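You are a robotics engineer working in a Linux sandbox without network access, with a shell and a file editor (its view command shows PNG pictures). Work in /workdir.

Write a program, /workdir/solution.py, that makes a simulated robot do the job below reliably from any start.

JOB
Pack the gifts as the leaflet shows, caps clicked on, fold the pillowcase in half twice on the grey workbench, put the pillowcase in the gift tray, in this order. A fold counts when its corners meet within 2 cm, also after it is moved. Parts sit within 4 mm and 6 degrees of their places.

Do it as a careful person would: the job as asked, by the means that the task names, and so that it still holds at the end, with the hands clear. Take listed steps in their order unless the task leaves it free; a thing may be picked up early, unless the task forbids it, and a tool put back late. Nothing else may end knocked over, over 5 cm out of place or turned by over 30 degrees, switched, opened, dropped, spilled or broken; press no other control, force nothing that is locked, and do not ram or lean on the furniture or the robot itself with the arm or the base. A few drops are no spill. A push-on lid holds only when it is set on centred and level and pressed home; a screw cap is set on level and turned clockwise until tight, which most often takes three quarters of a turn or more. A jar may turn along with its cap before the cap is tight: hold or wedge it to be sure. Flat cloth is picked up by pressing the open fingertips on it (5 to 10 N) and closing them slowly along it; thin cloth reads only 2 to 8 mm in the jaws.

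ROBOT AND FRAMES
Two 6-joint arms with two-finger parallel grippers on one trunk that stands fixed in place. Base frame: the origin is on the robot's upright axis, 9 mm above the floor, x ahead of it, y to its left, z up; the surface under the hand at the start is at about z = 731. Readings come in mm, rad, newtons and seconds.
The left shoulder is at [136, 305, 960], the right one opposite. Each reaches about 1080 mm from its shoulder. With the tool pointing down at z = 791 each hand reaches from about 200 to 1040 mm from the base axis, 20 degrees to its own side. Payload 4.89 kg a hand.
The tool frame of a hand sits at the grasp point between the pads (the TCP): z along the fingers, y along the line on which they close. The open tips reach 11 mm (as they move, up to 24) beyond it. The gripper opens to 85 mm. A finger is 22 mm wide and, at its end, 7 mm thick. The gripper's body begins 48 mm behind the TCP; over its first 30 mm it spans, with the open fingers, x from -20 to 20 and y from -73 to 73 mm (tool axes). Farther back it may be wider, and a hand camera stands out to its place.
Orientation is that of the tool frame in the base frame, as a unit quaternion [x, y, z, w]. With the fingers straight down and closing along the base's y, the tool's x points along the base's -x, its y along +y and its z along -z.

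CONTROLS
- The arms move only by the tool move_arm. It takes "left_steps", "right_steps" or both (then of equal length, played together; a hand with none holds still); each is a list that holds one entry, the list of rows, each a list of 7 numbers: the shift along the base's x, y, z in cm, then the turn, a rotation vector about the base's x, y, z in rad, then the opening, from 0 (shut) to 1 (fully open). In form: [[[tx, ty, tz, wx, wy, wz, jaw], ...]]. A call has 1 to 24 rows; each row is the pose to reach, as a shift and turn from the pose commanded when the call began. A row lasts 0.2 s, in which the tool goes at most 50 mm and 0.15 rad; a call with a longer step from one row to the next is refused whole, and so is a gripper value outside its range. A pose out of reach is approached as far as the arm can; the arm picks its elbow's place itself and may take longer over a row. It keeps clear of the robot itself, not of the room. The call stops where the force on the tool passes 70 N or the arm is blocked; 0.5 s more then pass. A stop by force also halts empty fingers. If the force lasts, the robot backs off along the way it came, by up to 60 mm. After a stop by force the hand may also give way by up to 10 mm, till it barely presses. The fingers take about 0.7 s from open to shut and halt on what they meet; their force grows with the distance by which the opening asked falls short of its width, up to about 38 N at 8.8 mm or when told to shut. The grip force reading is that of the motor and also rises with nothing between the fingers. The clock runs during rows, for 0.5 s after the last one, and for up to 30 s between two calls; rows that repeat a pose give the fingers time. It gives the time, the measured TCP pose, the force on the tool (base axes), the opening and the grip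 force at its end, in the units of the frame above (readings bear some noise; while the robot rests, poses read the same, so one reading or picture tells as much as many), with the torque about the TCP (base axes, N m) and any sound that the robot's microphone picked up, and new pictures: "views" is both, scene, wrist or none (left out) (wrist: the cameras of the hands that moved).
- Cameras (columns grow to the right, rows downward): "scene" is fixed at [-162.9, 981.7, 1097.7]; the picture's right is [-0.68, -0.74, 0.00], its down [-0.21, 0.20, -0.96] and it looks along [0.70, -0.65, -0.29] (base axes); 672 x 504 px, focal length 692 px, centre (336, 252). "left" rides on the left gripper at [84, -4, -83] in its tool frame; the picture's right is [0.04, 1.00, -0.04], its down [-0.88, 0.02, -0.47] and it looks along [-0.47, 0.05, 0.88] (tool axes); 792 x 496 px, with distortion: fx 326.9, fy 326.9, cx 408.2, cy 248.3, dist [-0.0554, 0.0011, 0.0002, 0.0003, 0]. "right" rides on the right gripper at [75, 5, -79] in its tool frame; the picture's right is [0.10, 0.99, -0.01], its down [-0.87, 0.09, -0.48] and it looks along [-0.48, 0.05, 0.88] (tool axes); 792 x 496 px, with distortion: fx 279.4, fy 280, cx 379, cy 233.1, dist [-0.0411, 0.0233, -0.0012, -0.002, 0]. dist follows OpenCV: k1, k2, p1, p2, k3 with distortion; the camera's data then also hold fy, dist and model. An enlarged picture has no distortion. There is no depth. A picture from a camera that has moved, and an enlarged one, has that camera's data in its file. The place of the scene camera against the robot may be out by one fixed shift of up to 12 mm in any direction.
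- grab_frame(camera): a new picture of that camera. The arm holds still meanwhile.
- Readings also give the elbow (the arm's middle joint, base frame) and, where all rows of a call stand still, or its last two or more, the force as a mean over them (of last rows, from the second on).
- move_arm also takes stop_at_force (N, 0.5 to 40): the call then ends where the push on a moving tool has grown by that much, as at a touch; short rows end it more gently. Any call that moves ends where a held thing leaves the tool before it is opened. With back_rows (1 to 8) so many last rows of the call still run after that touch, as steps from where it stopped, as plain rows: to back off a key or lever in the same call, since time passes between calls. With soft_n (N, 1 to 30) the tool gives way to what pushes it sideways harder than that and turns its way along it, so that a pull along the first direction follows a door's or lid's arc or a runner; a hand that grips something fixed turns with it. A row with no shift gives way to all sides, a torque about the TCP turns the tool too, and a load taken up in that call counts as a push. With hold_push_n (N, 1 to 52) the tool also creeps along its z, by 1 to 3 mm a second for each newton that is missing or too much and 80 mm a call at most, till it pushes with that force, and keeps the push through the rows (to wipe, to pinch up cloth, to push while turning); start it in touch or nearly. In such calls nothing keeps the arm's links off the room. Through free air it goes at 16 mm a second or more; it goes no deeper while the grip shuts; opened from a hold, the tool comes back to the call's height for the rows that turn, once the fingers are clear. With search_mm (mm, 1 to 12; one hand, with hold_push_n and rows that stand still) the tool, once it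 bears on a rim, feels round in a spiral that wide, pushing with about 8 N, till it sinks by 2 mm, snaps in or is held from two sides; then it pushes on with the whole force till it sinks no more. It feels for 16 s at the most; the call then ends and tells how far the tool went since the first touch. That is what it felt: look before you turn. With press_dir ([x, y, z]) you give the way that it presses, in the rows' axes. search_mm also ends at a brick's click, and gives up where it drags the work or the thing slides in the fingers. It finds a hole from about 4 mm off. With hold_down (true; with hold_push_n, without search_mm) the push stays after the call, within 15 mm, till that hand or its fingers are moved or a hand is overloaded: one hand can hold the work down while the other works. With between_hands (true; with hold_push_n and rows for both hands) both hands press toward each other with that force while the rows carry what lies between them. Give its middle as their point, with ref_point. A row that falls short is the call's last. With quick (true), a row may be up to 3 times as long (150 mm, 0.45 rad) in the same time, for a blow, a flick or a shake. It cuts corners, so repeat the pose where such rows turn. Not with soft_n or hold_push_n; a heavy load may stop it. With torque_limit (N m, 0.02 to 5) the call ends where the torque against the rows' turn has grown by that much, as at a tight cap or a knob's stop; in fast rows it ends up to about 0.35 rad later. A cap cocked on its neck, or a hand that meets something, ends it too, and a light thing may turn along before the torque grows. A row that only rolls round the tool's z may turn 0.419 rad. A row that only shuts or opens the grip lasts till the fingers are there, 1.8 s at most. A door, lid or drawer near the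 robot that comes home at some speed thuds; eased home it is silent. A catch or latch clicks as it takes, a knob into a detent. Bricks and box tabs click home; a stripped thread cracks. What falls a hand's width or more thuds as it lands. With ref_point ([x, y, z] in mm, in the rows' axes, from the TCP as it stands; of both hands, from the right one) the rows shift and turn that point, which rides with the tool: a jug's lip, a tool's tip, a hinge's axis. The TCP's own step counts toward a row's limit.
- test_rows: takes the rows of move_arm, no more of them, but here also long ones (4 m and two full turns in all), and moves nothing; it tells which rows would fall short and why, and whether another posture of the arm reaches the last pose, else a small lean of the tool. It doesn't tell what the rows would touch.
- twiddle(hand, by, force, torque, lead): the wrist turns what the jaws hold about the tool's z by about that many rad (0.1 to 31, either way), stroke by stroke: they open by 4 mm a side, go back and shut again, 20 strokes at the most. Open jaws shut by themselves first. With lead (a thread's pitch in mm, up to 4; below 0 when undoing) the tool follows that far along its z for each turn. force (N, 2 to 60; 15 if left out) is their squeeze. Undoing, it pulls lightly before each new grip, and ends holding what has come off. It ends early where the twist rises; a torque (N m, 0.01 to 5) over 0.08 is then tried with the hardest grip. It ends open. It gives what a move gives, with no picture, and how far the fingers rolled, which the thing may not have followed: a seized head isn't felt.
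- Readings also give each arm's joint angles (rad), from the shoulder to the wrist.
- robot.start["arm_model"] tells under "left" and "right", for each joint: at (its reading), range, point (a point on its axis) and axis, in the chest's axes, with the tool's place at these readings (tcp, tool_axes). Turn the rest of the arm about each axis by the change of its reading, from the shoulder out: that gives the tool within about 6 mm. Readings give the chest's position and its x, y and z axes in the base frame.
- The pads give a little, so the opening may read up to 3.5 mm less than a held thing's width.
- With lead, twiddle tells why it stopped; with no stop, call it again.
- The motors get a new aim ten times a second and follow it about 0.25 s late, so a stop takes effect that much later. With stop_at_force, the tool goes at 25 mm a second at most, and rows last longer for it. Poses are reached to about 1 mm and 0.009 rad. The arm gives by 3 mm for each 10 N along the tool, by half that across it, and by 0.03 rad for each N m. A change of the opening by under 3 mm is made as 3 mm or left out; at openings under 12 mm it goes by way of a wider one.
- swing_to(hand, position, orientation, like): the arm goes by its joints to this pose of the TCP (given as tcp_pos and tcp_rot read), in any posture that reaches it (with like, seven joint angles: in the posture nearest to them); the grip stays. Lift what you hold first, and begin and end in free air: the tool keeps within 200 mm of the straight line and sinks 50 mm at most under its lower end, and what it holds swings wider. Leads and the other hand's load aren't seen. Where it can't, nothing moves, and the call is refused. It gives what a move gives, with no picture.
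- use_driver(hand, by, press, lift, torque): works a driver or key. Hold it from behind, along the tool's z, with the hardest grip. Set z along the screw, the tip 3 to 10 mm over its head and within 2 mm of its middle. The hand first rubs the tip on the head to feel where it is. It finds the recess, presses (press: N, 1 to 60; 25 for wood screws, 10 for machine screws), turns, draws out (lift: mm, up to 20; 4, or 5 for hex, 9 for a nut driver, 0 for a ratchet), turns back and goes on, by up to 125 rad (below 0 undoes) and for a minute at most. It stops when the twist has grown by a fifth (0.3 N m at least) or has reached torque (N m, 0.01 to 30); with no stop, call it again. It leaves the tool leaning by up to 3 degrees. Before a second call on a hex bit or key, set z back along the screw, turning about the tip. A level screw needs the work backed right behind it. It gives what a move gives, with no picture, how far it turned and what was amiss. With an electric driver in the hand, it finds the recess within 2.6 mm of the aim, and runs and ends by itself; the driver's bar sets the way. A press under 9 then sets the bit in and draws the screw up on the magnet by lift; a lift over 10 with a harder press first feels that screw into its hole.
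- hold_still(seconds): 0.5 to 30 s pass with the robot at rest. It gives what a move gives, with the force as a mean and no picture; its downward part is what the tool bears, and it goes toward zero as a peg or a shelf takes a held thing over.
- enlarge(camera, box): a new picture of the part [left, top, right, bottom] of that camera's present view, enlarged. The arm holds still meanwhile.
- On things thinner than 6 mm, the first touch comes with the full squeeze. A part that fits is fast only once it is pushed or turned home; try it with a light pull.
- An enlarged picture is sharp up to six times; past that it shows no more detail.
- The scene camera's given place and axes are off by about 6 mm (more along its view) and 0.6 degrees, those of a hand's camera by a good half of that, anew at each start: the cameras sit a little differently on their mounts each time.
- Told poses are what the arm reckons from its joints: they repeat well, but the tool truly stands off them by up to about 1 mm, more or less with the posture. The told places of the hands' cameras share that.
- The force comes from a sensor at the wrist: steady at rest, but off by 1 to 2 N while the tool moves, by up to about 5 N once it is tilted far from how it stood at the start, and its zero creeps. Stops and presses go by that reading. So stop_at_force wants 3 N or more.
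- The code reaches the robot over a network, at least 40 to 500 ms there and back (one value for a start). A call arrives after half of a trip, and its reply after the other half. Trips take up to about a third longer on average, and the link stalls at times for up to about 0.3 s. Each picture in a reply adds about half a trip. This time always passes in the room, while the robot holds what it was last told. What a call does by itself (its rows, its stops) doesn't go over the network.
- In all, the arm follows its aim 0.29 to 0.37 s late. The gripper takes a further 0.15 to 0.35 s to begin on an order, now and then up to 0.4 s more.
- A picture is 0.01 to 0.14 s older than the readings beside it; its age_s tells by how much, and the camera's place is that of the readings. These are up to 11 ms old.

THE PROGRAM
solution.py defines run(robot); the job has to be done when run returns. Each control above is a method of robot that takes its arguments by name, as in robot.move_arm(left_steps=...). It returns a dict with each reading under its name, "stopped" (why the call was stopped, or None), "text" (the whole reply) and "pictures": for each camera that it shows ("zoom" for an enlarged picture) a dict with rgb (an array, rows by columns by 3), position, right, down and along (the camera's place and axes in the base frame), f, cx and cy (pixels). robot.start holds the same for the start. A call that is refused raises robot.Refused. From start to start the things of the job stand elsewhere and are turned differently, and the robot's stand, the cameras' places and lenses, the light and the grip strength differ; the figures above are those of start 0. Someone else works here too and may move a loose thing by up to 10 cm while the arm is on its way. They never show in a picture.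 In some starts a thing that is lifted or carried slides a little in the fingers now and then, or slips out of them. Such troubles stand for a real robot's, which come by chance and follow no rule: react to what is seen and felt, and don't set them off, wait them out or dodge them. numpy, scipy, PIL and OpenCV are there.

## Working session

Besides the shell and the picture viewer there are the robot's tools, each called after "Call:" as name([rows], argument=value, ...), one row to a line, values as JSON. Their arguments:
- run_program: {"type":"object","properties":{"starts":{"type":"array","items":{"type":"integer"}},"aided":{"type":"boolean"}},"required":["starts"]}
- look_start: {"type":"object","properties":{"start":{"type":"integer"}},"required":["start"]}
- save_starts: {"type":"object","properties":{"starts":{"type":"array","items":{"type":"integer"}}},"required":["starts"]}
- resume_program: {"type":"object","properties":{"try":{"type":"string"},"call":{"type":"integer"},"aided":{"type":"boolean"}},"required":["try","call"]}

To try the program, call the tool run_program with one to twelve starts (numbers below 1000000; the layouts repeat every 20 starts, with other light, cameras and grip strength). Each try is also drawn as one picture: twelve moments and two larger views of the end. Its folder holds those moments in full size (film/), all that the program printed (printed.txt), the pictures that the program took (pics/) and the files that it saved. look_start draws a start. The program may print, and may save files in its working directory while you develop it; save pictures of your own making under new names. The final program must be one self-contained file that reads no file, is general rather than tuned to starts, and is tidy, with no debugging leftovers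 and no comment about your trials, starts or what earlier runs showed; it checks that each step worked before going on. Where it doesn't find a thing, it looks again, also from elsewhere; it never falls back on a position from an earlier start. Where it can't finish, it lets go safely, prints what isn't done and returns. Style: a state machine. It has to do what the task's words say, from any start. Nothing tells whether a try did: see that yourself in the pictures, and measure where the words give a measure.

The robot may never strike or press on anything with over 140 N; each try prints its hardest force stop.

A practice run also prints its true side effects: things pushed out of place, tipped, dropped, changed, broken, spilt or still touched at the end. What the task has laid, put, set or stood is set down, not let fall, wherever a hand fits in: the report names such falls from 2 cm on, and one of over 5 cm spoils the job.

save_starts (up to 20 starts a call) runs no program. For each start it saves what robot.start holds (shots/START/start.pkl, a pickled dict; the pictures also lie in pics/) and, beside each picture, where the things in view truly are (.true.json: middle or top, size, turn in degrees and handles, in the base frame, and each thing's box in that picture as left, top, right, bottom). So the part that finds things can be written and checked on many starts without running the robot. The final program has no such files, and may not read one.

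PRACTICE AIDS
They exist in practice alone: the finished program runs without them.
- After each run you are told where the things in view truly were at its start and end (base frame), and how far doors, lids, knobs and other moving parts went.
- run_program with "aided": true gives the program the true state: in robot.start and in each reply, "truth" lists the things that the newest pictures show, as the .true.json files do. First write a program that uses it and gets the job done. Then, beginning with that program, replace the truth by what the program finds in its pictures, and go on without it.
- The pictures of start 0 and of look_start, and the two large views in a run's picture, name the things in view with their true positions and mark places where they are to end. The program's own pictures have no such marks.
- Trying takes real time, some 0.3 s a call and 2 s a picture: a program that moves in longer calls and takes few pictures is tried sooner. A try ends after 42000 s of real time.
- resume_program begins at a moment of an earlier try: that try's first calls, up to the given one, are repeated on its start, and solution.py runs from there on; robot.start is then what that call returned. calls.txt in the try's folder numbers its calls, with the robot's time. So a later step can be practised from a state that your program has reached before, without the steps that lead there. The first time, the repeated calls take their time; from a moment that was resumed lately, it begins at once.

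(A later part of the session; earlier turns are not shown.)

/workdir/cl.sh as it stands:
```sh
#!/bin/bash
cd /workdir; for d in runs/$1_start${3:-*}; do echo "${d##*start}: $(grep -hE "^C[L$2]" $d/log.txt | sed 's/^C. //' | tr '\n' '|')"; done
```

Call:
run_program(starts=[4001,4003,4005,4008,4009,4010,4011,4013,4015,4016,4017,4019], aided=true)

```text
start 4001: the program ran to its end; ended at 718 s after 325 calls; force stops 0; side effects: none; picture: runs/057_start4001/film.png
truly, at the start (base frame, mm): pillow mist bottle middle [639.0, 324.0, 788.0], turned 152.0 degrees; sleep balm jar middle [489.0, 311.0, 761.0], turned -63.0 degrees; lavender oil bottle middle [625.0, 209.0, 777.0], turned -41.0 degrees; white spray cap middle [753.0, 229.0, 753.0], turned 15.0 degrees; balm lid middle [709.0, 295.0, 747.0], turned -1.0 degrees; pillowcase middle [638.0, -65.0, 732.0], its own corners [[434.0, 94.0, 732.0], [431.0, -208.0, 732.0], [833.0, -218.0, 733.0], [837.0, 84.0, 732.0]], 100% lying open; grey workbench top [812.0, -96.0, 731.0], turned -90.0 degrees; gift tray top [579.0, -430.0, 735.0], turned -90.0 degrees; small gift board middle [622.0, 269.0, 735.0], turned -110.0 degrees; gift tray middle [616.0, -430.0, 750.0], turned -90.0 degrees
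truly, at the end (base frame, mm): pillow mist bottle middle [735.0, -362.0, 783.0], turned 107.0 degrees; sleep balm jar middle [735.0, -430.0, 756.0], turned -33.0 degrees; lavender oil bottle middle [734.0, -498.0, 772.0], turned -35.0 degrees; white spray cap middle [735.0, -362.0, 825.0], turned 15.0 degrees; balm lid middle [735.0, -430.0, 776.0], turned -46.0 degrees; pillowcase middle [568.0, -431.0, 739.0], its own corners [[474.0, -359.0, 742.0], [476.0, -356.0, 736.0], [475.0, -357.0, 739.0], [479.0, -353.0, 740.0]], 26% lying open; grey workbench top [812.0, -96.0, 731.0], turned -90.0 degrees; gift tray top [579.0, -430.0, 735.0], turned -90.0 degrees; gift tray middle [616.0, -430.0, 750.0], turned -90.0 degrees
TAKE_PART: what was held slipped out of the fingers

start 4003: the program ran to its end; ended at 684 s after 303 calls; force stops 0; side effects: none; picture: runs/057_start4003/film.png
truly, at the start (base frame, mm): pillow mist bottle middle [657.0, 317.0, 798.0], turned -26.0 degrees; sleep balm jar middle [437.0, 303.0, 767.0], turned 163.0 degrees; lavender oil bottle middle [507.0, 359.0, 786.0], turned -45.0 degrees; white spray cap middle [639.0, 359.0, 758.0], turned -110.0 degrees; balm lid middle [490.0, 230.0, 752.0], turned 162.0 degrees; pillowcase middle [558.0, -12.0, 737.0], its own corners [[353.0, 146.0, 737.0], [351.0, -156.0, 737.0], [754.0, -163.0, 738.0], [756.0, 138.0, 737.0]], 100% lying open; grey workbench top [732.0, -41.0, 736.0], turned -90.0 degrees; gift tray top [497.0, -377.0, 740.0], turned -90.0 degrees; small gift board middle [562.0, 317.0, 740.0], turned -63.0 degrees; gift tray middle [539.0, -377.0, 757.0], turned -90.0 degrees
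truly, at the end (base frame, mm): pillow mist bottle middle [670.0, -301.0, 795.0], turned -26.0 degrees; sleep balm jar middle [671.0, -375.0, 764.0], turned 138.0 degrees; lavender oil bottle middle [671.0, -453.0, 782.0], turned -45.0 degrees; white spray cap middle [670.0, -301.0, 842.0], turned -98.0 degrees; balm lid middle [671.0, -375.0, 787.0], turned 117.0 degrees; pillowcase middle [467.0, -380.0, 744.0], its own corners [[376.0, -307.0, 747.0], [377.0, -303.0, 741.0], [375.0, -304.0, 744.0], [378.0, -303.0, 746.0]], 26% lying open; grey workbench top [732.0, -41.0, 736.0], turned -90.0 degrees; gift tray top [496.0, -377.0, 740.0], turned -90.0 degrees; gift tray middle [538.0, -377.0, 757.0], turned -90.0 degrees; small gift board middle [562.0, 317.0, 740.0], turned -63.0 degrees

start 4005: the program ran to its end; ended at 678 s after 327 calls; force stops 0; side effects: none; picture: runs/057_start4005/film.png
truly, at the start (base frame, mm): pillow mist bottle middle [761.0, 227.0, 813.0], turned 27.0 degrees; sleep balm jar middle [575.0, 310.0, 781.0], turned -104.0 degrees; lavender oil bottle middle [538.0, 277.0, 800.0], turned -2.0 degrees; white spray cap middle [668.0, 425.0, 762.0], turned -10.0 degrees; balm lid middle [750.0, 346.0, 765.0], turned -46.0 degrees; pillowcase middle [643.0, -9.0, 749.0], its own corners [[462.0, 176.0, 749.0], [418.0, -122.0, 749.0], [815.0, -187.0, 751.0], [860.0, 111.0, 749.0]], 100% lying open; grey workbench top [811.0, -63.0, 748.0], turned -98.0 degrees; gift tray top [529.0, -362.0, 753.0], turned -98.0 degrees; small gift board middle [652.0, 311.0, 752.0], turned -101.0 degrees; gift tray middle [572.0, -368.0, 770.0], turned -98.0 degrees; gift set leaflet middle [1018.0, -132.0, 874.0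], turned -90.0 degrees
truly, at the end (base frame, mm): pillow mist bottle middle [716.0, -308.0, 809.0], turned 27.0 degrees; sleep balm jar middle [706.0, -387.0, 777.0], turned -74.0 degrees; lavender oil bottle middle [694.0, -463.0, 796.0], turned -2.0 degrees; white spray cap middle [716.0, -308.0, 857.0], turned -47.0 degrees; balm lid middle [706.0, -387.0, 800.0], turned -61.0 degrees; pillowcase middle [503.0, -360.0, 758.0], its own corners [[416.0, -277.0, 760.0], [416.0, -278.0, 754.0], [415.0, -279.0, 757.0], [424.0, -272.0, 757.0]], 26% lying open; grey workbench top [811.0, -63.0, 748.0], turned -98.0 degrees; gift tray top [528.0, -362.0, 753.0], turned -98.0 degrees; gift tray middle [571.0, -368.0, 770.0], turned -98.0 degrees

start 4008: the program ran to its end; ended at 729 s after 318 calls; force stops 0; side effects: none; picture: runs/057_start4008/film.png
truly, at the start (base frame, mm): pillow mist bottle middle [598.0, 461.0, 810.0], turned 132.0 degrees; sleep balm jar middle [416.0, 514.0, 777.0], turned -55.0 degrees; lavender oil bottle middle [451.0, 429.0, 798.0], turned -88.0 degrees; white spray cap middle [553.0, 418.0, 772.0], turned -125.0 degrees; balm lid middle [656.0, 378.0, 766.0], turned 75.0 degrees; pillowcase middle [612.0, 130.0, 750.0], its own corners [[399.0, 278.0, 750.0], [412.0, -23.0, 750.0], [815.0, -11.0, 752.0], [802.0, 290.0, 750.0]], 100% lying open; grey workbench top [787.0, 110.0, 750.0], turned -87.0 degrees; gift tray top [570.0, -237.0, 753.0], turned -87.0 degrees; small gift board middle [560.0, 448.0, 754.0], turned -95.0 degrees; gift tray middle [610.0, -235.0, 769.0], turned -87.0 degrees
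truly, at the end (base frame, mm): pillow mist bottle middle [732.0, -155.0, 805.0], turned 87.0 degrees; sleep balm jar middle [736.0, -227.0, 776.0], turned -76.0 degrees; lavender oil bottle middle [739.0, -299.0, 793.0], turned -88.0 degrees; white spray cap middle [732.0, -155.0, 850.0], turned -143.0 degrees; balm lid middle [736.0, -227.0, 798.0], turned 105.0 degrees; pillowcase middle [545.0, -241.0, 759.0], its own corners [[443.0, -176.0, 765.0], [449.0, -178.0, 755.0], [446.0, -178.0, 758.0], [447.0, -170.0, 759.0]], 27% lying open; grey workbench top [787.0, 110.0, 750.0], turned -87.0 degrees; gift tray top [570.0, -237.0, 753.0], turned -87.0 degrees; small gift board middle [560.0, 448.0, 754.0], turned -95.0 degrees

start 4009: the program ran to its end; ended at 821 s after 340 calls; force stops 0; side effects: none; picture: runs/057_start4009/film.png
truly, at the start (base frame, mm): pillow mist bottle middle [771.0, 96.0, 799.0], turned 62.0 degrees; sleep balm jar middle [652.0, 238.0, 776.0], turned 154.0 degrees; lavender oil bottle middle [814.0, 312.0, 760.0], turned 167.0 degrees; white spray cap middle [843.0, 134.0, 767.0], turned 100.0 degrees; balm lid middle [687.0, 149.0, 760.0], turned 57.0 degrees; pillowcase middle [689.0, -140.0, 745.0], its own corners [[530.0, 64.0, 745.0], [453.0, -227.0, 745.0], [841.0, -335.0, 746.0], [918.0, -44.0, 745.0]], 100% lying open; grey workbench top [850.0, -212.0, 744.0], turned -104.0 degrees; gift tray top [538.0, -478.0, 748.0], turned -104.0 degrees; gift tray middle [578.0, -488.0, 765.0], turned -104.0 degrees
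truly, at the end (base frame, mm): pillow mist bottle middle [729.0, -447.0, 804.0], turned 62.0 degrees; sleep balm jar middle [709.0, -522.0, 772.0], turned 154.0 degrees; lavender oil bottle middle [689.0, -595.0, 791.0], turned -132.0 degrees; white spray cap middle [729.0, -447.0, 851.0], turned 97.0 degrees; balm lid middle [709.0, -522.0, 795.0], turned 87.0 degrees; pillowcase middle [512.0, -481.0, 753.0], its own corners [[436.0, -385.0, 755.0], [441.0, -389.0, 749.0], [438.0, -390.0, 752.0], [443.0, -380.0, 753.0]], 26% lying open; grey workbench top [850.0, -212.0, 744.0], turned -104.0 degrees; gift tray top [538.0, -478.0, 748.0], turned -104.0 degrees; gift tray middle [579.0, -488.0, 765.0], turned -104.0 degrees
TAKE_PART: what was held slipped out of the fingers
SET_DOWN: what was held slipped out of the fingers
RECOVER_PART: what was held slipped out of the fingers

start 4010: the program ran to its end; ended at 692 s after 312 calls; force stops 0; side effects: none; picture: runs/057_start4010/film.png
truly, at the start (base frame, mm): pillow mist bottle middle [697.0, 281.0, 799.0], turned 156.0 degrees; sleep balm jar middle [488.0, 337.0, 768.0], turned 90.0 degrees; lavender oil bottle middle [733.0, 214.0, 787.0], turned -3.0 degrees; white spray cap middle [728.0, 346.0, 762.0], turned -174.0 degrees; balm lid middle [611.0, 272.0, 756.0], turned -81.0 degrees; pillowcase middle [609.0, -26.0, 741.0], its own corners [[428.0, 158.0, 741.0], [385.0, -140.0, 741.0], [783.0, -202.0, 743.0], [826.0, 96.0, 741.0]], 100% lying open; grey workbench top [778.0, -79.0, 740.0], turned -98.0 degrees; gift tray top [501.0, -380.0, 744.0], turned -98.0 degrees; small gift board middle [634.0, 313.0, 744.0], turned -109.0 degrees; gift tray middle [540.0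, -385.0, 760.0], turned -98.0 degrees
truly, at the end (base frame, mm): pillow mist bottle middle [672.0, -333.0, 795.0], turned -159.0 degrees; sleep balm jar middle [663.0, -401.0, 766.0], turned 52.0 degrees; lavender oil bottle middle [652.0, -471.0, 784.0], turned -3.0 degrees; white spray cap middle [672.0, -333.0, 839.0], turned -174.0 degrees; balm lid middle [663.0, -401.0, 788.0], turned -66.0 degrees; pillowcase middle [485.0, -378.0, 749.0], its own corners [[400.0, -296.0, 751.0], [405.0, -292.0, 745.0], [402.0, -293.0, 749.0], [405.0, -289.0, 749.0]], 26% lying open; grey workbench top [778.0, -79.0, 740.0], turned -98.0 degrees; gift tray top [501.0, -380.0, 744.0], turned -98.0 degrees; gift tray middle [540.0, -385.0, 760.0], turned -98.0 degrees

start 4011: the program ran to its end; ended at 1020 s after 413 calls; force stops 0; side effects: none; picture: runs/057_start4011/film.png
truly, at the start (base frame, mm): pillow mist bottle middle [687.0, 474.0, 788.0], turned 19.0 degrees; sleep balm jar middle [471.0, 454.0, 760.0], turned -93.0 degrees; lavender oil bottle middle [604.0, 486.0, 777.0], turned 39.0 degrees; white spray cap middle [451.0, 379.0, 752.0], turned -112.0 degrees; balm lid middle [565.0, 427.0, 747.0], turned -178.0 degrees; pillowcase middle [686.0, 133.0, 731.0], its own corners [[451.0, 242.0, 731.0], [515.0, -52.0, 731.0], [910.0, 28.0, 733.0], [846.0, 323.0, 731.0]], 100% lying open; grey workbench top [862.0, 142.0, 731.0], turned -77.0 degrees; gift tray top [709.0, -236.0, 734.0], turned -77.0 degrees; small gift board middle [577.0, 457.0, 735.0], turned -77.0 degrees; gift tray middle [746.0, -228.0, 749.0], turned -77.0 degrees
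truly, at the end (base frame, mm): pillow mist bottle middle [845.0, -137.0, 783.0], turned 78.0 degrees; sleep balm jar middle [858.0, -203.0, 756.0], turned -33.0 degrees; lavender oil bottle middle [874.0, -271.0, 772.0], turned 56.0 degrees; white spray cap middle [845.0, -137.0, 825.0], turned -118.0 degrees; balm lid middle [858.0, -203.0, 776.0], turned -153.0 degrees; pillowcase middle [694.0, -241.0, 738.0], its own corners [[591.0, -188.0, 741.0], [597.0, -183.0, 735.0], [586.0, -187.0, 737.0], [590.0, -185.0, 739.0]], 26% lying open; grey workbench top [862.0, 142.0, 731.0], turned -77.0 degrees; gift tray top [706.0, -238.0, 734.0], turned -78.0 degrees; small gift board middle [577.0, 457.0, 735.0], turned -77.0 degrees
SEAT_PART: the lavender oil bottle does not go home

start 4013: the program ran to its end; ended at 723 s after 319 calls; force stops 0; side effects: none; picture: runs/057_start4013/film.png
truly, at the start (base frame, mm): pillow mist bottle middle [616.0, 467.0, 796.0], turned 94.0 degrees; sleep balm jar middle [378.0, 436.0, 765.0], turned -8.0 degrees; lavender oil bottle middle [450.0, 527.0, 784.0], turned -128.0 degrees; white spray cap middle [457.0, 462.0, 756.0], turned -153.0 degrees; balm lid middle [496.0, 393.0, 746.0], turned -2.0 degrees; pillowcase middle [614.0, 148.0, 734.0], its own corners [[378.0, 253.0, 734.0], [448.0, -41.0, 734.0], [841.0, 48.0, 735.0], [771.0, 341.0, 734.0]], 100% lying open; grey workbench top [791.0, 161.0, 733.0], turned -76.0 degrees; gift tray top [641.0, -221.0, 737.0], turned -76.0 degrees; small gift board middle [493.0, 489.0, 737.0], turned -68.0 degrees; gift tray middle [682.0, -211.0, 754.0], turned -76.0 degrees
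truly, at the end (base frame, mm): pillow mist bottle middle [794.0, -103.0, 793.0], turned 94.0 degrees; sleep balm jar middle [814.0, -177.0, 761.0], turned 24.0 degrees; lavender oil bottle middle [832.0, -252.0, 780.0], turned -128.0 degrees; white spray cap middle [794.0, -103.0, 840.0], turned -156.0 degrees; balm lid middle [814.0, -177.0, 784.0], turned -56.0 degrees; pillowcase middle [619.0, -233.0, 743.0], its own corners [[509.0, -187.0, 745.0], [510.0, -188.0, 739.0], [507.0, -189.0, 742.0], [513.0, -179.0, 742.0]], 27% lying open; grey workbench top [791.0, 161.0, 733.0], turned -76.0 degrees; gift tray top [641.0, -221.0, 737.0], turned -76.0 degrees; small gift board middle [493.0, 489.0, 737.0], turned -68.0 degrees
SET_DOWN: what was held slipped out of the fingers

start 4015: the program ran to its end; ended at 737 s after 314 calls; force stops 0; side effects: none; picture: runs/057_start4015/film.png
truly, at the start (base frame, mm): pillow mist bottle middle [498.0, 318.0, 779.0], turned 36.0 degrees; sleep balm jar middle [786.0, 441.0, 751.0], turned -68.0 degrees; lavender oil bottle middle [582.0, 460.0, 776.0], turned -145.0 degrees; white spray cap middle [630.0, 378.0, 752.0], turned -155.0 degrees; balm lid middle [707.0, 411.0, 746.0], turned 17.0 degrees; pillowcase middle [627.0, 47.0, 731.0], its own corners [[441.0, 227.0, 731.0], [406.0, -73.0, 731.0], [805.0, -124.0, 733.0], [840.0, 175.0, 731.0]], 100% lying open; grey workbench top [797.0, -1.0, 731.0], turned -96.0 degrees; gift tray top [531.0, -309.0, 734.0], turned -96.0 degrees; small gift board middle [637.0, 389.0, 735.0], turned -108.0 degrees; gift tray middle [567.0, -313.0, 749.0], turned -96.0 degrees
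truly, at the end (base frame, mm): pillow mist bottle middle [691.0, -260.0, 783.0], turned 80.0 degrees; sleep balm jar middle [684.0, -326.0, 755.0], turned -69.0 degrees; lavender oil bottle middle [676.0, -392.0, 771.0], turned -101.0 degrees; white spray cap middle [691.0, -260.0, 824.0], turned -156.0 degrees; balm lid middle [684.0, -326.0, 775.0], turned -13.0 degrees; pillowcase middle [517.0, -312.0, 738.0], its own corners [[435.0, -228.0, 741.0], [435.0, -227.0, 735.0], [434.0, -228.0, 738.0], [437.0, -224.0, 739.0]], 26% lying open; grey workbench top [797.0, -1.0, 731.0], turned -96.0 degrees; gift tray top [531.0, -309.0, 734.0], turned -96.0 degrees; small gift board middle [637.0, 389.0, 735.0], turned -108.0 degrees; gift tray middle [568.0, -313.0, 749.0], turned -96.0 degrees

start 4016: the program ran to its end; ended at 734 s after 349 calls; force stops 0; side effects: none; picture: runs/057_start4016/film.png
truly, at the start (base frame, mm): pillow mist bottle middle [500.0, 292.0, 807.0], turned 131.0 degrees; sleep balm jar middle [496.0, 410.0, 771.0], turned -48.0 degrees; lavender oil bottle middle [802.0, 257.0, 764.0], turned 86.0 degrees; white spray cap middle [669.0, 210.0, 761.0], turned -8.0 degrees; balm lid middle [579.0, 331.0, 765.0], turned -3.0 degrees; pillowcase middle [607.0, -11.0, 750.0], its own corners [[432.0, 180.0, 750.0], [378.0, -117.0, 750.0], [774.0, -194.0, 751.0], [828.0, 102.0, 750.0]], 100% lying open; grey workbench top [773.0, -70.0, 749.0], turned -100.0 degrees; gift tray top [487.0, -361.0, 753.0], turned -100.0 degrees; gift set leaflet middle [923.0, -253.0, 876.0], turned -88.0 degrees; gift tray middle [524.0, -367.0, 768.0], turned -100.0 degrees; small gift board middle [621.0, 310.0, 753.0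], turned -92.0 degrees
truly, at the end (base frame, mm): pillow mist bottle middle [656.0, -320.0, 803.0], turned 71.0 degrees; sleep balm jar middle [644.0, -387.0, 774.0], turned -153.0 degrees; lavender oil bottle middle [633.0, -457.0, 791.0], turned 49.0 degrees; white spray cap middle [656.0, -320.0, 845.0], turned 43.0 degrees; balm lid middle [644.0, -387.0, 796.0], turned -32.0 degrees; pillowcase middle [471.0, -358.0, 758.0], its own corners [[389.0, -273.0, 760.0], [391.0, -269.0, 754.0], [389.0, -270.0, 757.0], [395.0, -268.0, 758.0]], 26% lying open; grey workbench top [773.0, -70.0, 749.0], turned -100.0 degrees; gift tray top [487.0, -361.0, 753.0], turned -100.0 degrees; gift tray middle [524.0, -367.0, 768.0], turned -100.0 degrees; small gift board middle [621.0, 310.0, 753.0], turned -92.0 degrees

start 4017: the program ran to its end; ended at 698 s after 337 calls; force stops 0; side effects: none; picture: runs/057_start4017/film.png
truly, at the start (base frame, mm): pillow mist bottle middle [664.0, 523.0, 754.0], turned 122.0 degrees; sleep balm jar middle [415.0, 399.0, 766.0], turned 150.0 degrees; lavender oil bottle middle [636.0, 381.0, 776.0], turned 119.0 degrees; white spray cap middle [501.0, 461.0, 758.0], turned 21.0 degrees; balm lid middle [451.0, 310.0, 751.0], turned -104.0 degrees; pillowcase middle [603.0, 79.0, 735.0], its own corners [[378.0, 207.0, 736.0], [419.0, -92.0, 736.0], [818.0, -43.0, 737.0], [778.0, 256.0, 736.0]], 100% lying open; grey workbench top [780.0, 75.0, 735.0], turned -82.0 degrees; gift tray top [594.0, -291.0, 739.0], turned -82.0 degrees; small gift board middle [494.0, 405.0, 739.0], turned -60.0 degrees; gift tray middle [635.0, -285.0, 755.0], turned -82.0 degrees
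truly, at the end (base frame, mm): pillow mist bottle middle [754.0, -193.0, 792.0], turned 53.0 degrees; sleep balm jar middle [765.0, -265.0, 762.0], turned 90.0 degrees; lavender oil bottle middle [774.0, -339.0, 780.0], turned 119.0 degrees; white spray cap middle [754.0, -193.0, 837.0], turned 36.0 degrees; balm lid middle [765.0, -265.0, 785.0], turned -134.0 degrees; pillowcase middle [573.0, -290.0, 744.0], its own corners [[468.0, -237.0, 746.0], [468.0, -234.0, 740.0], [465.0, -236.0, 743.0], [470.0, -231.0, 744.0]], 27% lying open; grey workbench top [780.0, 75.0, 735.0], turned -82.0 degrees; gift tray top [595.0, -290.0, 739.0], turned -82.0 degrees; small gift board middle [494.0, 405.0, 739.0], turned -60.0 degrees

start 4019: the program ran to its end; ended at 679 s after 323 calls; force stops 0; side effects: none; picture: runs/057_start4019/film.png
truly, at the start (base frame, mm): pillow mist bottle middle [602.0, 481.0, 747.0], turned 3.0 degrees; sleep balm jar middle [379.0, 308.0, 755.0], turned 33.0 degrees; lavender oil bottle middle [539.0, 437.0, 768.0], turned 25.0 degrees; white spray cap middle [417.0, 389.0, 751.0], turned -164.0 degrees; balm lid middle [474.0, 436.0, 742.0], turned -97.0 degrees; pillowcase middle [576.0, 67.0, 731.0], its own corners [[359.0, 207.0, 731.0], [382.0, -94.0, 731.0], [784.0, -67.0, 732.0], [761.0, 233.0, 731.0]], 100% lying open; grey workbench top [753.0, 52.0, 730.0], turned -85.0 degrees; gift tray top [550.0, -302.0, 734.0], turned -85.0 degrees; small gift board middle [530.0, 344.0, 734.0], turned -90.0 degrees; gift tray middle [587.0, -299.0, 749.0], turned -85.0 degrees
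truly, at the end (base frame, mm): pillow mist bottle middle [700.0, -222.0, 783.0], turned -47.0 degrees; sleep balm jar middle [705.0, -287.0, 755.0], turned 99.0 degrees; lavender oil bottle middle [712.0, -355.0, 771.0], turned 25.0 degrees; white spray cap middle [700.0, -222.0, 824.0], turned -180.0 degrees; balm lid middle [705.0, -287.0, 775.0], turned -82.0 degrees; pillowcase middle [539.0, -305.0, 738.0], its own corners [[437.0, -242.0, 741.0], [439.0, -243.0, 736.0], [436.0, -243.0, 738.0], [441.0, -238.0, 738.0]], 27% lying open; grey workbench top [753.0, 52.0, 730.0], turned -85.0 degrees; gift tray top [550.0, -302.0, 734.0], turned -85.0 degrees; small gift board middle [530.0, 344.0, 734.0], turned -90.0 degrees
```

```bash
cd /workdir; ./cl.sh 057; python3 sum.py 057
```

```text
4001: x0.94|edge 3.9 -0.2deg z-0.4|F0 e-1,-1 s0.98|j2/2|F1 0,-1 -2,0 s0.69 d12|j2/2 -0.6|F2 G6 (s0.83 d12 150x198)|j4/6 182 0.50 0.1 0.30 0.00|t0.60/2|t0.60/2|END G8 (s0.79 d7 148x205)|
4003: x1.06|edge 5.6 0.3deg z-1.4|F0 e-1,0 s0.99|j2/2|F1 1,-1 -3,0 s0.84 d12|j2/2 -0.6|F2 G6 (s0.86 d12 149x202)|j5/6 195 0.50 0.1 0.15 0.00|t0.57/3|t0.57/3|END G7 (s0.86 d7 149x202)|
4005: x1.09|edge 4.8 0.1deg z-0.6|F0 e-1,0 s0.94|j2/2|F1 2,1 -2,1 s0.67 d8 |j2/3 -0.6|F2 G11 (s0.78 d11 149x199)|j5/7 195 0.50 0.2 0.00 0.00|t0.52/3|t0.52/3|END G11 (s0.78 d3 152x205)|
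4008: x1.00|edge 4.2 -0.1deg z-0.3|F0 e-1,0 s0.99|j3/2|F1 2,0 -2,0 s0.80 d6 |j2/2 -0.6|F2 G13 (s0.76 d10 150x199)|j5/5 195 0.50 0.1 0.00 0.00|t0.56/2|t0.56/2|END G12 (s0.77 d7 151x206)|
4009: x1.07|edge 4.0 -0.3deg z0.2|F0 e-2,1 s0.98|j3/2|F1 2,1 -2,0 s0.75 d9 |j2/3 -0.4|F2 G16 (s0.78 d10 151x198)|j5/5 195 0.95 0.2 0.30 0.00|t0.33/1|t0.33/1|END G11 (s0.77 d11 149x205)|
4010: x0.98|edge 4.8 0.3deg z-0.6|F0 e-1,-1 s0.98|j3/2|F1 1,0 -2,1 s0.67 d9 |j2/3 -0.6|F2 G9 (s0.84 d13 149x199)|j5/6 194 0.50 0.1 0.00 0.00|t0.57/0|t0.57/0|END G9 (s0.75 d7 155x204)|
4011: x0.95|edge 5.3 -0.2deg z-1.1|F0 e0,0 s0.99|j3/3|F1 -3,-2 -5,-4 s0.64 d15|j3/2 -0.4|F2 G7 (s0.85 d13 147x201)|j6/8 185 0.50 0.1 0.00 0.00|t0.49/5|t0.48/5|END G12 (s0.79 d7 149x200)|
4013: x1.07|edge 4.9 -0.0deg z-0.2|F0 e-1,0 s0.99|j2/2|F1 1,-2 -2,-2 s0.71 d11|j3/3 -0.6|F2 G11 (s0.73 d9 149x199)|j5/7 195 0.50 0.2 0.00 0.00|t0.62/1|t0.62/1|END G12 (s0.78 d4 153x207)|
4015: x0.93|edge 4.1 -0.0deg z-0.9|F0 e-1,0 s0.98|j3/2|F1 2,0 -2,0 s0.80 d11|j2/2 -0.6|F2 G9 (s0.83 d15 147x199)|j4/7 181 0.50 0.1 0.00 0.00|t0.66/1|t0.66/1|END G6 (s0.78 d7 151x201)|
4016: x0.96|edge 3.6 0.4deg z0.2|F0 e-1,0 s0.99|j3/2|F1 0,-1 -2,0 s0.74 d9 |j3/3 -0.6|F2 G6 (s0.86 d12 150x198)|j4/7 187 0.50 0.1 0.00 0.00|t0.61/2|t0.61/2|END G8 (s0.79 d7 151x203)|
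4017: x1.03|edge 3.2 0.1deg z-0.6|F0 e-2,-1 s0.97|j3/3|F1 1,1 -2,2 s0.71 d12|j2/3 -0.6|F2 G7 (s0.84 d12 149x199)|j5/6 195 0.50 0.1 0.00 0.00|t0.62/1|t0.62/1|END G7 (s0.83 d7 149x206)|
4019: x0.94|edge 6.6 0.1deg z-1.1|F0 e0,0 s0.98|j2/2|F1 1,-1 -2,-1 s0.72 d11|j3/3 -0.6|F2 G6 (s0.76 d10 151x200)|j5/7 183 0.50 0.1 0.00 0.00|t0.57/1|t0.57/1|END G7 (s0.79 d6 151x207)|
start4001 last: WITHDRAW None n 324 (SURVEY n0 spot mist e[ 1.2 -1.1 -6.4] t180/0 sc 0.40) (SURVEY n0 spot jar e[ 0.7 -0.6 -7.5] t180/0 sc 0.55) [TAKE_PART oil n 38: what was held slipped out of the fingers]
start4003 last: WITHDRAW None n 302 (SURVEY n0 spot mist e[-1.3 -1.4 -3.3] t6/0 sc 0.34) (SURVEY n0 spot jar e[-1.2 -1.1 6.9] t178/0 sc 0.43) (SURVEY n0 spot oil e[-0.6 0.5 -2.9] t4/0 sc 0.42) (FIND_PART n29 spot oil e[-0.6 -0.8 -4.2] t0/0 sc 0.69) (TAKE_PART n38 conf oil e[-0.5 -1.4 -4.2] t0/0 sc 0.76) (FIND_PART n99 spot mist e[-0.1 -1.2 -3.6] t0/0 sc 0.61) (TAKE_PART n109 conf mist e[-0.1 -1.7 -3.6] t0/0 sc 0.69)
start4005 last: WITHDRAW None n 326 (SURVEY n0 spot mist e[-1.7 0.1 -1.5] t7/0 sc 0.44) (SURVEY n0 spot jar e[ 0.2 0.5 -8.2] t180/0 sc 0.61) (SURVEY n0 spot oil e[ 0.6 0.6 -9.3] t178/0 sc 0.49) (SEAT_PART n128 fit_ mist e[ 1.3 -0.4 -3.9] t1/0 sc 0.74)
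start4008 last: WITHDRAW None n 317 (SURVEY n0 spot mist e[ -3.7 -14.9 -45.6] t88/0 sc 0.14) (SURVEY n0 spot jar e[ 1.8 -3.6 5.6] t91/14 sc 0.34) (SURVEY n0 spot oil e[-1.8 6.3 -8.8] t2/0 sc 0.27) (SEAT_PART n53 fit_ oil e[ 0.6 -0. -0.2] t1/0 sc 0.41)
start4009 last: WITHDRAW None n 339 (SURVEY n0 spot oil e[ -4.5 -11.8 4.8] t96/90 sc 0.34) [TAKE_PART jar n 89: what was held slipped out of the fingers] [SET_DOWN cap n 220: what was held slipped out of the fingers] [RECOVER_PART cap n 221: what was held slipped out of the fingers]
start4010 last: WITHDRAW None n 311 (SURVEY n0 spot mist e[ 4. -11.2 -0.2] t14/0 sc 0.26)
start4011 last: WITHDRAW None n 412 (SURVEY n0 spot mist e[ 1.9 7.1 -0.5] t13/0 sc 0.26) (SURVEY n0 spot jar e[-2.9 2.7 0.3] t15/0 sc 0.40) (SURVEY n0 spot oil e[-1.5 -0.3 1.9] t1/0 sc 0.44) (SURVEY n0 spot cap e[ 27.6 -308.4 -15.1] t89/0 sc 0.24) (SEAT_PART n56 fit_ oil e[ 9.7 2. 32.3] t0/6 sc 0.35) [SEAT_PART oil n 56: the oil does not go home] FIND_TRAY oil n 67 (FIND_PART n267 spot cap e[ 69.6 -372.4 -12.1] t86/0 sc 0.27) (FIND_PART n267 spot cap e[ 35.4 -414.4 -9.3] t91/0 sc 0.26) SEARCH_PARTS cap n 277
start4013 last: WITHDRAW None n 318 (SURVEY n0 spot oil e[-2.7 2.1 -2.5] t14/0 sc 0.28) [SET_DOWN lid n 159: what was held slipped out of the fingers]
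start4015 last: WITHDRAW None n 313 (SURVEY n0 spot jar e[-0.3 -0. -4.3] t176/0 sc 0.52)
start4016 last: WITHDRAW None n 348 (SURVEY n0 spot mist e[ 0.1 0.3 -5.7] t179/0 sc 0.37) (SURVEY n0 spot jar e[ 0.3 -0.1 8.6] t177/0 sc 0.45)
start4017 last: WITHDRAW None n 336 (SURVEY n0 spot mist e[-28. -19.9 1.9] t87/90 sc 0.31) (SURVEY n0 spot cap e[-0.2 2.2 -3.1] t22/0 sc 0.44) (TAKE_PART n210 conf cap e[-80.8 -29.2 -0.7] t0/0 sc 0.08) (FIND_PART n213 spot cap e[-26.9 -6.4 6.3] t21/0 sc 0.19)
start4019 last: WITHDRAW None n 322 (SURVEY n0 spot jar e[ 0.2 -0.1 -5. ] t172/12 sc 0.50) (SURVEY n0 spot cap e[ -5.9 -9.6 -14.5] t90/0 sc 0.28) (SEAT_PART n224 fit_ cap e[ 0.5 -0.1 -0.9] t0/0 sc 0.44)
```

```bash
cd /workdir; for s in 4005 4008 4009 4013 4003; do ./cl.sh 057 C $s | grep -o "TAKE.*F2.*" | sed 's/|TAKE[^|]*|j[4-9].*//; s/ @[-0-9,]*//g; s/FOLD [0-9.]* none|//g'; done; grep -h '^CC' runs/057*/log.txt | awk '{k=$2 ($4=="none"); if(!(k in m)||$3<m[k])m[k]=$3} END{for(k in m)print k,m[k]}'; sed -n '/^TR TAKE_PART lav/,/^TR FIND_TRAY/p' runs/057_start4011/log.txt | cut -c1-190 | head -60
```

```text
TAKE 0.96 -3,4 -3,6|j2/3 -0.6|FOLD 0.90 -6,28 -1,1 2,4 -7,27|FOLD 0.99 -8,12 -1,2 1,4 -10,12|F2 G11 (s0.78 d11 149x199)|SLID 0.76 -5,4 -2,7 0,8 -8,1|SLID 0.76 -5,4 -2,7 0,8 -7,1
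TAKE 0.99 -2,4 -2,5|j2/2 -0.6|FOLD 0.95 -6,27 -4,1 0,3 -9,26|FOLD 0.94 -8,14 -6,2 -1,3 -11,13|F2 G13 (s0.76 d10 150x199)|SLID 0.87 1,8 -1,11 2,14 -2,1|SLID 0.88 2,8 -1,11 2,14 -2,1
TAKE 0.95 -2,4 -2,6|j2/3 -0.4|FOLD 0.96 -4,38 -2,1 1,4 -7,36|FOLD 0.96 -8,20 -4,1 0,4 -11,19|F2 G16 (s0.78 d10 151x198)|SLID 0.84 1,7 1,13 4,16 -3,1|SLID 0.83 2,7 1,13 5,16 -2,1
TAKE 0.99 -3,5 -5,5|j3/3 -0.6|FOLD 0.93 -9,28 -2,0 2,3 -10,26|FOLD 0.94 -8,14 -3,1 1,3 -9,12|F2 G11 (s0.73 d9 149x199)|SLID 0.75 -4,5 -4,8 0,9 -7,1|SLID 0.73 -5,5 -4,8 0,9 -7,1
TAKE 0.98 -3,6 -3,7|j2/2 -0.6|FOLD 1.00 -2,36 -3,0 1,1 -3,36|FOLD 0.98 -7,19 -4,0 0,0 -8,18|F2 G6 (s0.86 d12 149x202)|SLID 0.99 -6,2 -5,0 -1,1 -6,0|SLID 0.98 -6,3 -6,1 -1,1 -7,1
TAKE0 0.75
FOLD0 0.90
SLID0 0.73
FOLD1 0.92
TR TAKE_PART lavender oil bottle n 38
  [39] t=117.7 real=334  l:[602.7, 485.9, 850.0] F[0.1, 0.0, 0.1] T[-0.03, 0.01, 0.02] o51.2 g0.0  
TR   conf lavender oil bottle e[-0.   0.5  1.5] t0/0 sc 0.77
  [41] t=119.5 real=336  l:[603.7, 486.4, 850.1] F[0.0, 0.1, 0.2] T[-0.04, 0.0, 0.02] o51.2 g0.1  
  [42] t=123.4 real=338 {'stop_at_force': 5} l:[604.2, 486.5, 777.6] F[0.0, 0.0, 0.3] T[-0.02, 0.01, 0.03] o51.2 g0.1  
  [43] t=125.9 real=339  l:[604.1, 486.5, 777.5] F[-0.2, 0.1, 0.2] T[-0.03, 0.01, 0.03] o29.3 g19.7  
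  [44] t=127.5 real=341  l:[603.7, 486.5, 899.4] F[0.3, 0.1, -0.7] T[-0.03, 0.05, 0.01] o29.3 g20.0  
TR   plan 10.3 left [698.  -72.  767.8]
TR SET_DOWN lavender oil bottle n 44
  [45] t=133.3 real=346  l:[694.1, -48.7, 898.8] F[0.4, 0.2, -0.4] T[-0.07, 0.08, 0.02] o29.3 g19.6  
  [46] t=136.0 real=348  l:[697.7, -72.1, 788.8] F[0.0, 0.2, -0.2] T[-0.03, 0.0, 0.02] o29.3 g19.5  
  [47] t=139.6 real=350 {'stop_at_force': 4} l:[698.0, -72.1, 768.9] F[0.1, 0.0, 0.9] T[0.0, 0.04, 0.03] o29.3 g19.5 row 13 (left hand): the force on the tool changed by as much as was asked
  [48] t=141.3 real=351  l:[698.0, -72.1, 768.9] F[0.1, 0.0, 0.3] T[-0.01, 0.02, 0.03] o51.9 g0.2  
  [49] t=143.2 real=352  l:[697.7, -71.9, 857.3] F[0.4, 0.5, -0.3] T[-0.08, 0.05, 0.01] o51.9 g0.0  
TR TAKE_PART lavender oil bottle n 49
  [50] t=148.6 real=356  l:[379.8, 539.5, 1029.1] F[0.2, -0.2, 0.2] T[0.02, 0.02, 0.0] o85.3 g0.0  
  [51] t=153.8 real=358  r:[698.0, -72.3, 839.1] F[0.2, 0.0, 0.4] T[-0.01, 0.04, 0.01] o51.2 g0.1  
TR   conf lavender oil bottle e[-0.2  1.  -0.2] t0/0 sc 0.78
  [53] t=155.6 real=360  r:[698.4, -70.8, 839.2] F[-0.1, 0.0, 0.4] T[-0.01, -0.02, 0.01] o51.2 g0.0  
  [54] t=159.2 real=362 {'stop_at_force': 5} r:[697.9, -71.0, 775.4] F[0.1, 0.0, 0.4] T[0.0, 0.01, 0.02] o51.2 g0.0  
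  [55] t=161.4 real=363  r:[697.9, -71.0, 775.3] F[0.1, 0.3, 0.4] T[-0.03, 0.02, 0.02] o28.8 g19.6  
  [56] t=162.8 real=364  r:[698.0, -70.9, 837.6] F[0.6, 0.3, -0.5] T[-0.05, 0.08, 0.0] o28.8 g19.8  
TR   plan 10.3 right [ 877.  -266.2  771.8]
TR SEAT_PART lavender oil bottle n 56
  [57] t=167.0 real=368  r:[915.2, -255.9, 838.5] F[-0.8, 0.3, 2.5] T[-0.02, 0.05, 0.0] o17.6 g20.1  
TR   conf hole sc 0.81
TR   fit_ lavender oil bottle e[ 9.7  2.  32.3] t0/6 sc 0.35
  [60] t=171.0 real=373  r:[888.4, -265.2, 828.0] F[8.4, 5.1, 33.9] T[0.05, 0.03, -0.04] o18.1 g19.3  
  [61] t=172.6 real=374 {'stop_at_force': 5} r:[889.1, -266.0, 828.0] F[0.2, 1.3, 2.9] T[0.0, 0.11, -0.01] o18.1 g20.4 row 4 (right hand): the force on the tool changed by as much as was ask
  [62] t=190.1 real=394 {'hold_push_n': 9, 'search_mm': 4} r:[892.1, -262.9, 823.2] F[1.2, 2.4, 6.0] T[0.06, 0.16, -0.07] o17.6 g19.7  {'the right tool went since the first touch': [2.6, 3.1
TR TROUBLE the lavender oil bottle does not go home
TR RECOVER_PART lavender oil bottle n 62
  [63] t=192.3 real=397  r:[891.6, -263.7, 931.4] F[0.4, 0.3, -0.4] T[-0.05, 0.04, 0.01] o17.6 g19.9  
TR SET_DOWN lavender oil bottle n 63
  [64] t=197.8 real=403  r:[701.1, -71.0, 808.6] F[4.0, 1.1, 21.7] T[-0.13, 0.25, 0.01] o18.1 g20.1  
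  [65] t=199.2 real=405 {'stop_at_force': 4} r:[701.5, -71.0, 808.5] F[0.8, 0.3, 2.4] T[-0.02, 0.09, 0.0] o18.1 g19.7 row 3 (right hand): the force on the tool changed by as much as was aske
  [66] t=201.0 real=406  r:[701.3, -71.0, 808.6] F[0.4, 0.0, 0.2] T[0.0, 0.05, 0.0] o51.2 g0.1  
  [67] t=202.8 real=407  r:[701.5, -71.1, 887.2] F[0.3, 0.3, -0.2] T[-0.04, 0.02, -0.01] o51.2 g0.0  
TR FIND_TRAY lavender oil bottle n 67
TR TAKE_PART lavender oil bottle n 82
  [83] t=252.9 real=456  r:[380.3, -539.9, 1030.6] F[0.1, 0.3, -0.2] T[-0.03, 0.02, 0.0] o85.3 g0.1  
  [84] t=258.4 real=459  l:[690.5, -73.2, 794.2] F[0.1, 0.2, 0.1] T[-0.03, 0.02, 0.03] o41.2 g0.1  
TR   conf lavender oil bottle e[ 1.4 -0.2  0.7] t89/90 sc 0.84
  [86] t=260.0 real=461  l:[692.9, -74.0, 794.2] F[0.1, 0.2, -0.1] T[-0.04, 0.02, 0.02] o41.2 g0.0  
  [87] t=262.6 real=462 {'stop_at_force': 5} l:[693.1, -74.0, 758.1] F[0.2, -0.1, 0.3] T[-0.01, 0.03, 0.02] o41.2 g0.1  
  [88] t=264.1 real=463  l:[693.1, -74.0, 758.2] F[0.2, 0.1, 0.4] T[-0.01, 0.02, 0.02] o28.4 g19.5  
  [89] t=265.5 real=464  l:[693.4, -74.4, 820.4] F[0.3, 0.2, -0.6] T[-0.06, 0.04, 0.0] o28.4 g20.3  
TR   plan 10.3 left [594.  328.  744.6]
TR SET_DOWN lavender oil bottle n 89
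  [90] t=271.3 real=468  l:[587.8, 327.4, 778.5] F[0.0, 0.2, -0.5] T[-0.04, 0.0, 0.03] o28.4 g20.4  
  [91] t=272.5 real=469  l:[587.6, 327.3, 778.6] F[0.0, 0.2, -0.4] T[-0.03, 0.0, 0.04] o28.4 g19.6  
  [92] t=275.9 real=472 {'stop_at_force': 4} l:[587.7, 327.5, 758.3] F[0.2, 0.0, 0.3] T[-0.03, 0.01, 0.03] o28.4 g19.5 row 13 (left hand): the force on the tool changed by as much as was ask
  [93] t=277.9 real=473  l:[587.7, 327.5, 758.3] F[0.1, 0.2, 0.1] T[-0.04, 0.02, 0.03] o51.7 g0.0  
  [94] t=279.4 real=474  l:[587.7, 327.7, 810.2] F[0.0, 0.2, -0.5] T[-0.04, 0.0, 0.01] o51.7 g0.1  
TR FIND_PART lavender oil bottle n 94
  [95] t=284.1 real=476  l:[586.7, 405.7, 932.4] F[0.3, -0.8, -0.4] T[0.06, 0.04, -0.01] o85.3 g0.0  
  [98] t=289.3 real=480  l:[517.4, 340.9, 932.2] F[-0.5, -0.2, -0.3] T[0.02, -0.07, 0.02] o85.3 g0.0  
  [101] t=294.5 real=485  l:[560.9, 256.5, 932.2] F[-0.3, 1.0, -0.2] T[-0.12, -0.05, -0.02] o85.3 g0.0  
TR   spot lavender oil bottle e[-0.8 -0.2  2.1] t90/90 sc 0.78
TR TAKE_PART lavender oil bottle n 103
```

```bash
cd /workdir; grep -B6 -A12 "TROUBLE" runs/057_start4009/log.txt | cut -c1-210 | sed 's/real=[0-9]* //; s/ T\[[^]]*\]//' | tail -28
```

```text
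TR   spot sleep balm jar e[1.3 1.  0.2] t1/0 sc 0.83
TR TAKE_PART sleep balm jar n 105
  [106] t=275.8  l:[673.4, 227.1, 833.8] F[-0.3, -0.8, -0.3] o74.0 g0.0  
TR   conf sleep balm jar e[-0.2  0.2  0.2] t0/0 sc 0.87
  [108] t=277.6  l:[672.0, 226.4, 833.8] F[-1.0, -0.6, -0.4] o74.0 g0.0  
--
  [218] t=535.4 {'stop_at_force': 5} l:[841.3, 134.4, 779.8] F[-0.4, -1.0, -0.8] o48.5 g0.0  
  [219] t=537.9  l:[841.2, 134.4, 779.7] F[-0.5, -1.1, -0.5] o26.4 g28.7  
  [220] t=539.1  l:[841.4, 134.4, 803.9] F[0.1, -0.7, -0.9] o26.4 g29.4  
TR   plan 7.7 left [714.   56.  758.7]
TR SET_DOWN white spray cap n 220
  [221] t=542.6  l:[713.1, 56.0, 798.0] F[-0.6, -0.7, 0.3] o0.0 g18.9 row 12 (left hand): the held thing left the tool; the commanded pose is now the 
TR TROUBLE what was held slipped out of the fingers
TR RECOVER_PART white spray cap n 221
  [222] t=543.8  l:[713.8, 56.4, 826.8] F[-0.8, -0.9, -1.1] o0.0 g23.6 row 2 (left hand): the held thing left the tool; the commanded pose is now the  
TR TROUBLE what was held slipped out of the fingers
TR RECOVER_PART white spray cap n 222
  [223] t=546.2  l:[713.8, 56.1, 949.5] F[-0.3, -0.1, -0.4] o0.0 g22.9  
TR CHOOSE_PART white spray cap n 223
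TR FIND_PART white spray cap n 223
  [224] t=552.1  l:[731.7, 129.3, 947.5] F[-0.9, -1.8, -1.5] o85.2 g0.0  
  [225] t=554.0  l:[732.2, 132.2, 947.4] F[-1.0, -0.8, -1.8] o85.2 g0.0  
  [228] t=559.2  l:[645.7, 94.7, 946.9] F[-2.0, -1.0, -1.2] o85.2 g0.0  
  [231] t=564.4  l:[658.9, 0.1, 946.6] F[0.6, -0.1, -0.8] o85.2 g0.1  
TR   spot white spray cap e[1.  1.  0.1] t1/0 sc 0.78
TR TAKE_PART white spray cap n 233
  [234] t=572.3  l:[379.6, 540.1, 1044.2] F[-0.5, -1.1, -0.5] o85.2 g0.1  
  [235] t=577.7  r:[718.5, 52.4, 807.4] F[0.3, 0.0, 0.7] o48.8 g0.1  
```

```bash
cd /workdir; ls; wc -l src/*; cat build.sh
```

```text
best_047.py
build.sh
cl.sh
dev
exp
last.sh
mont.py
pics
runs
shots
solution.py
src
src_bak_046
src_bak_053
src_bak_056
src_old
start0
sum.py
tr.sh
v
   306 src/a_core.py
   297 src/b_view.py
   423 src/c_find.py
   157 src/c_sheet.py
   191 src/d_grip.py
   283 src/e_cloth.py
   310 src/f_pack.py
   208 src/g_job.py
  2175 total
#!/bin/bash
# usage: build.sh harness...
cd /workdir; rm -rf /tmp/ticket; mkdir -p /tmp/ticket; chmod 777 /tmp/ticket; fs=""; for h in "$@"; do fs="$fs dev/$h.py"; done
cat src/[a-z]_*.py $fs > solution.py; python3 -m pyflakes solution.py 2>/dev/null | grep -v "unable to detect" | head; python3 -c "import ast;ast.parse(open('solution.py').read())"
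```

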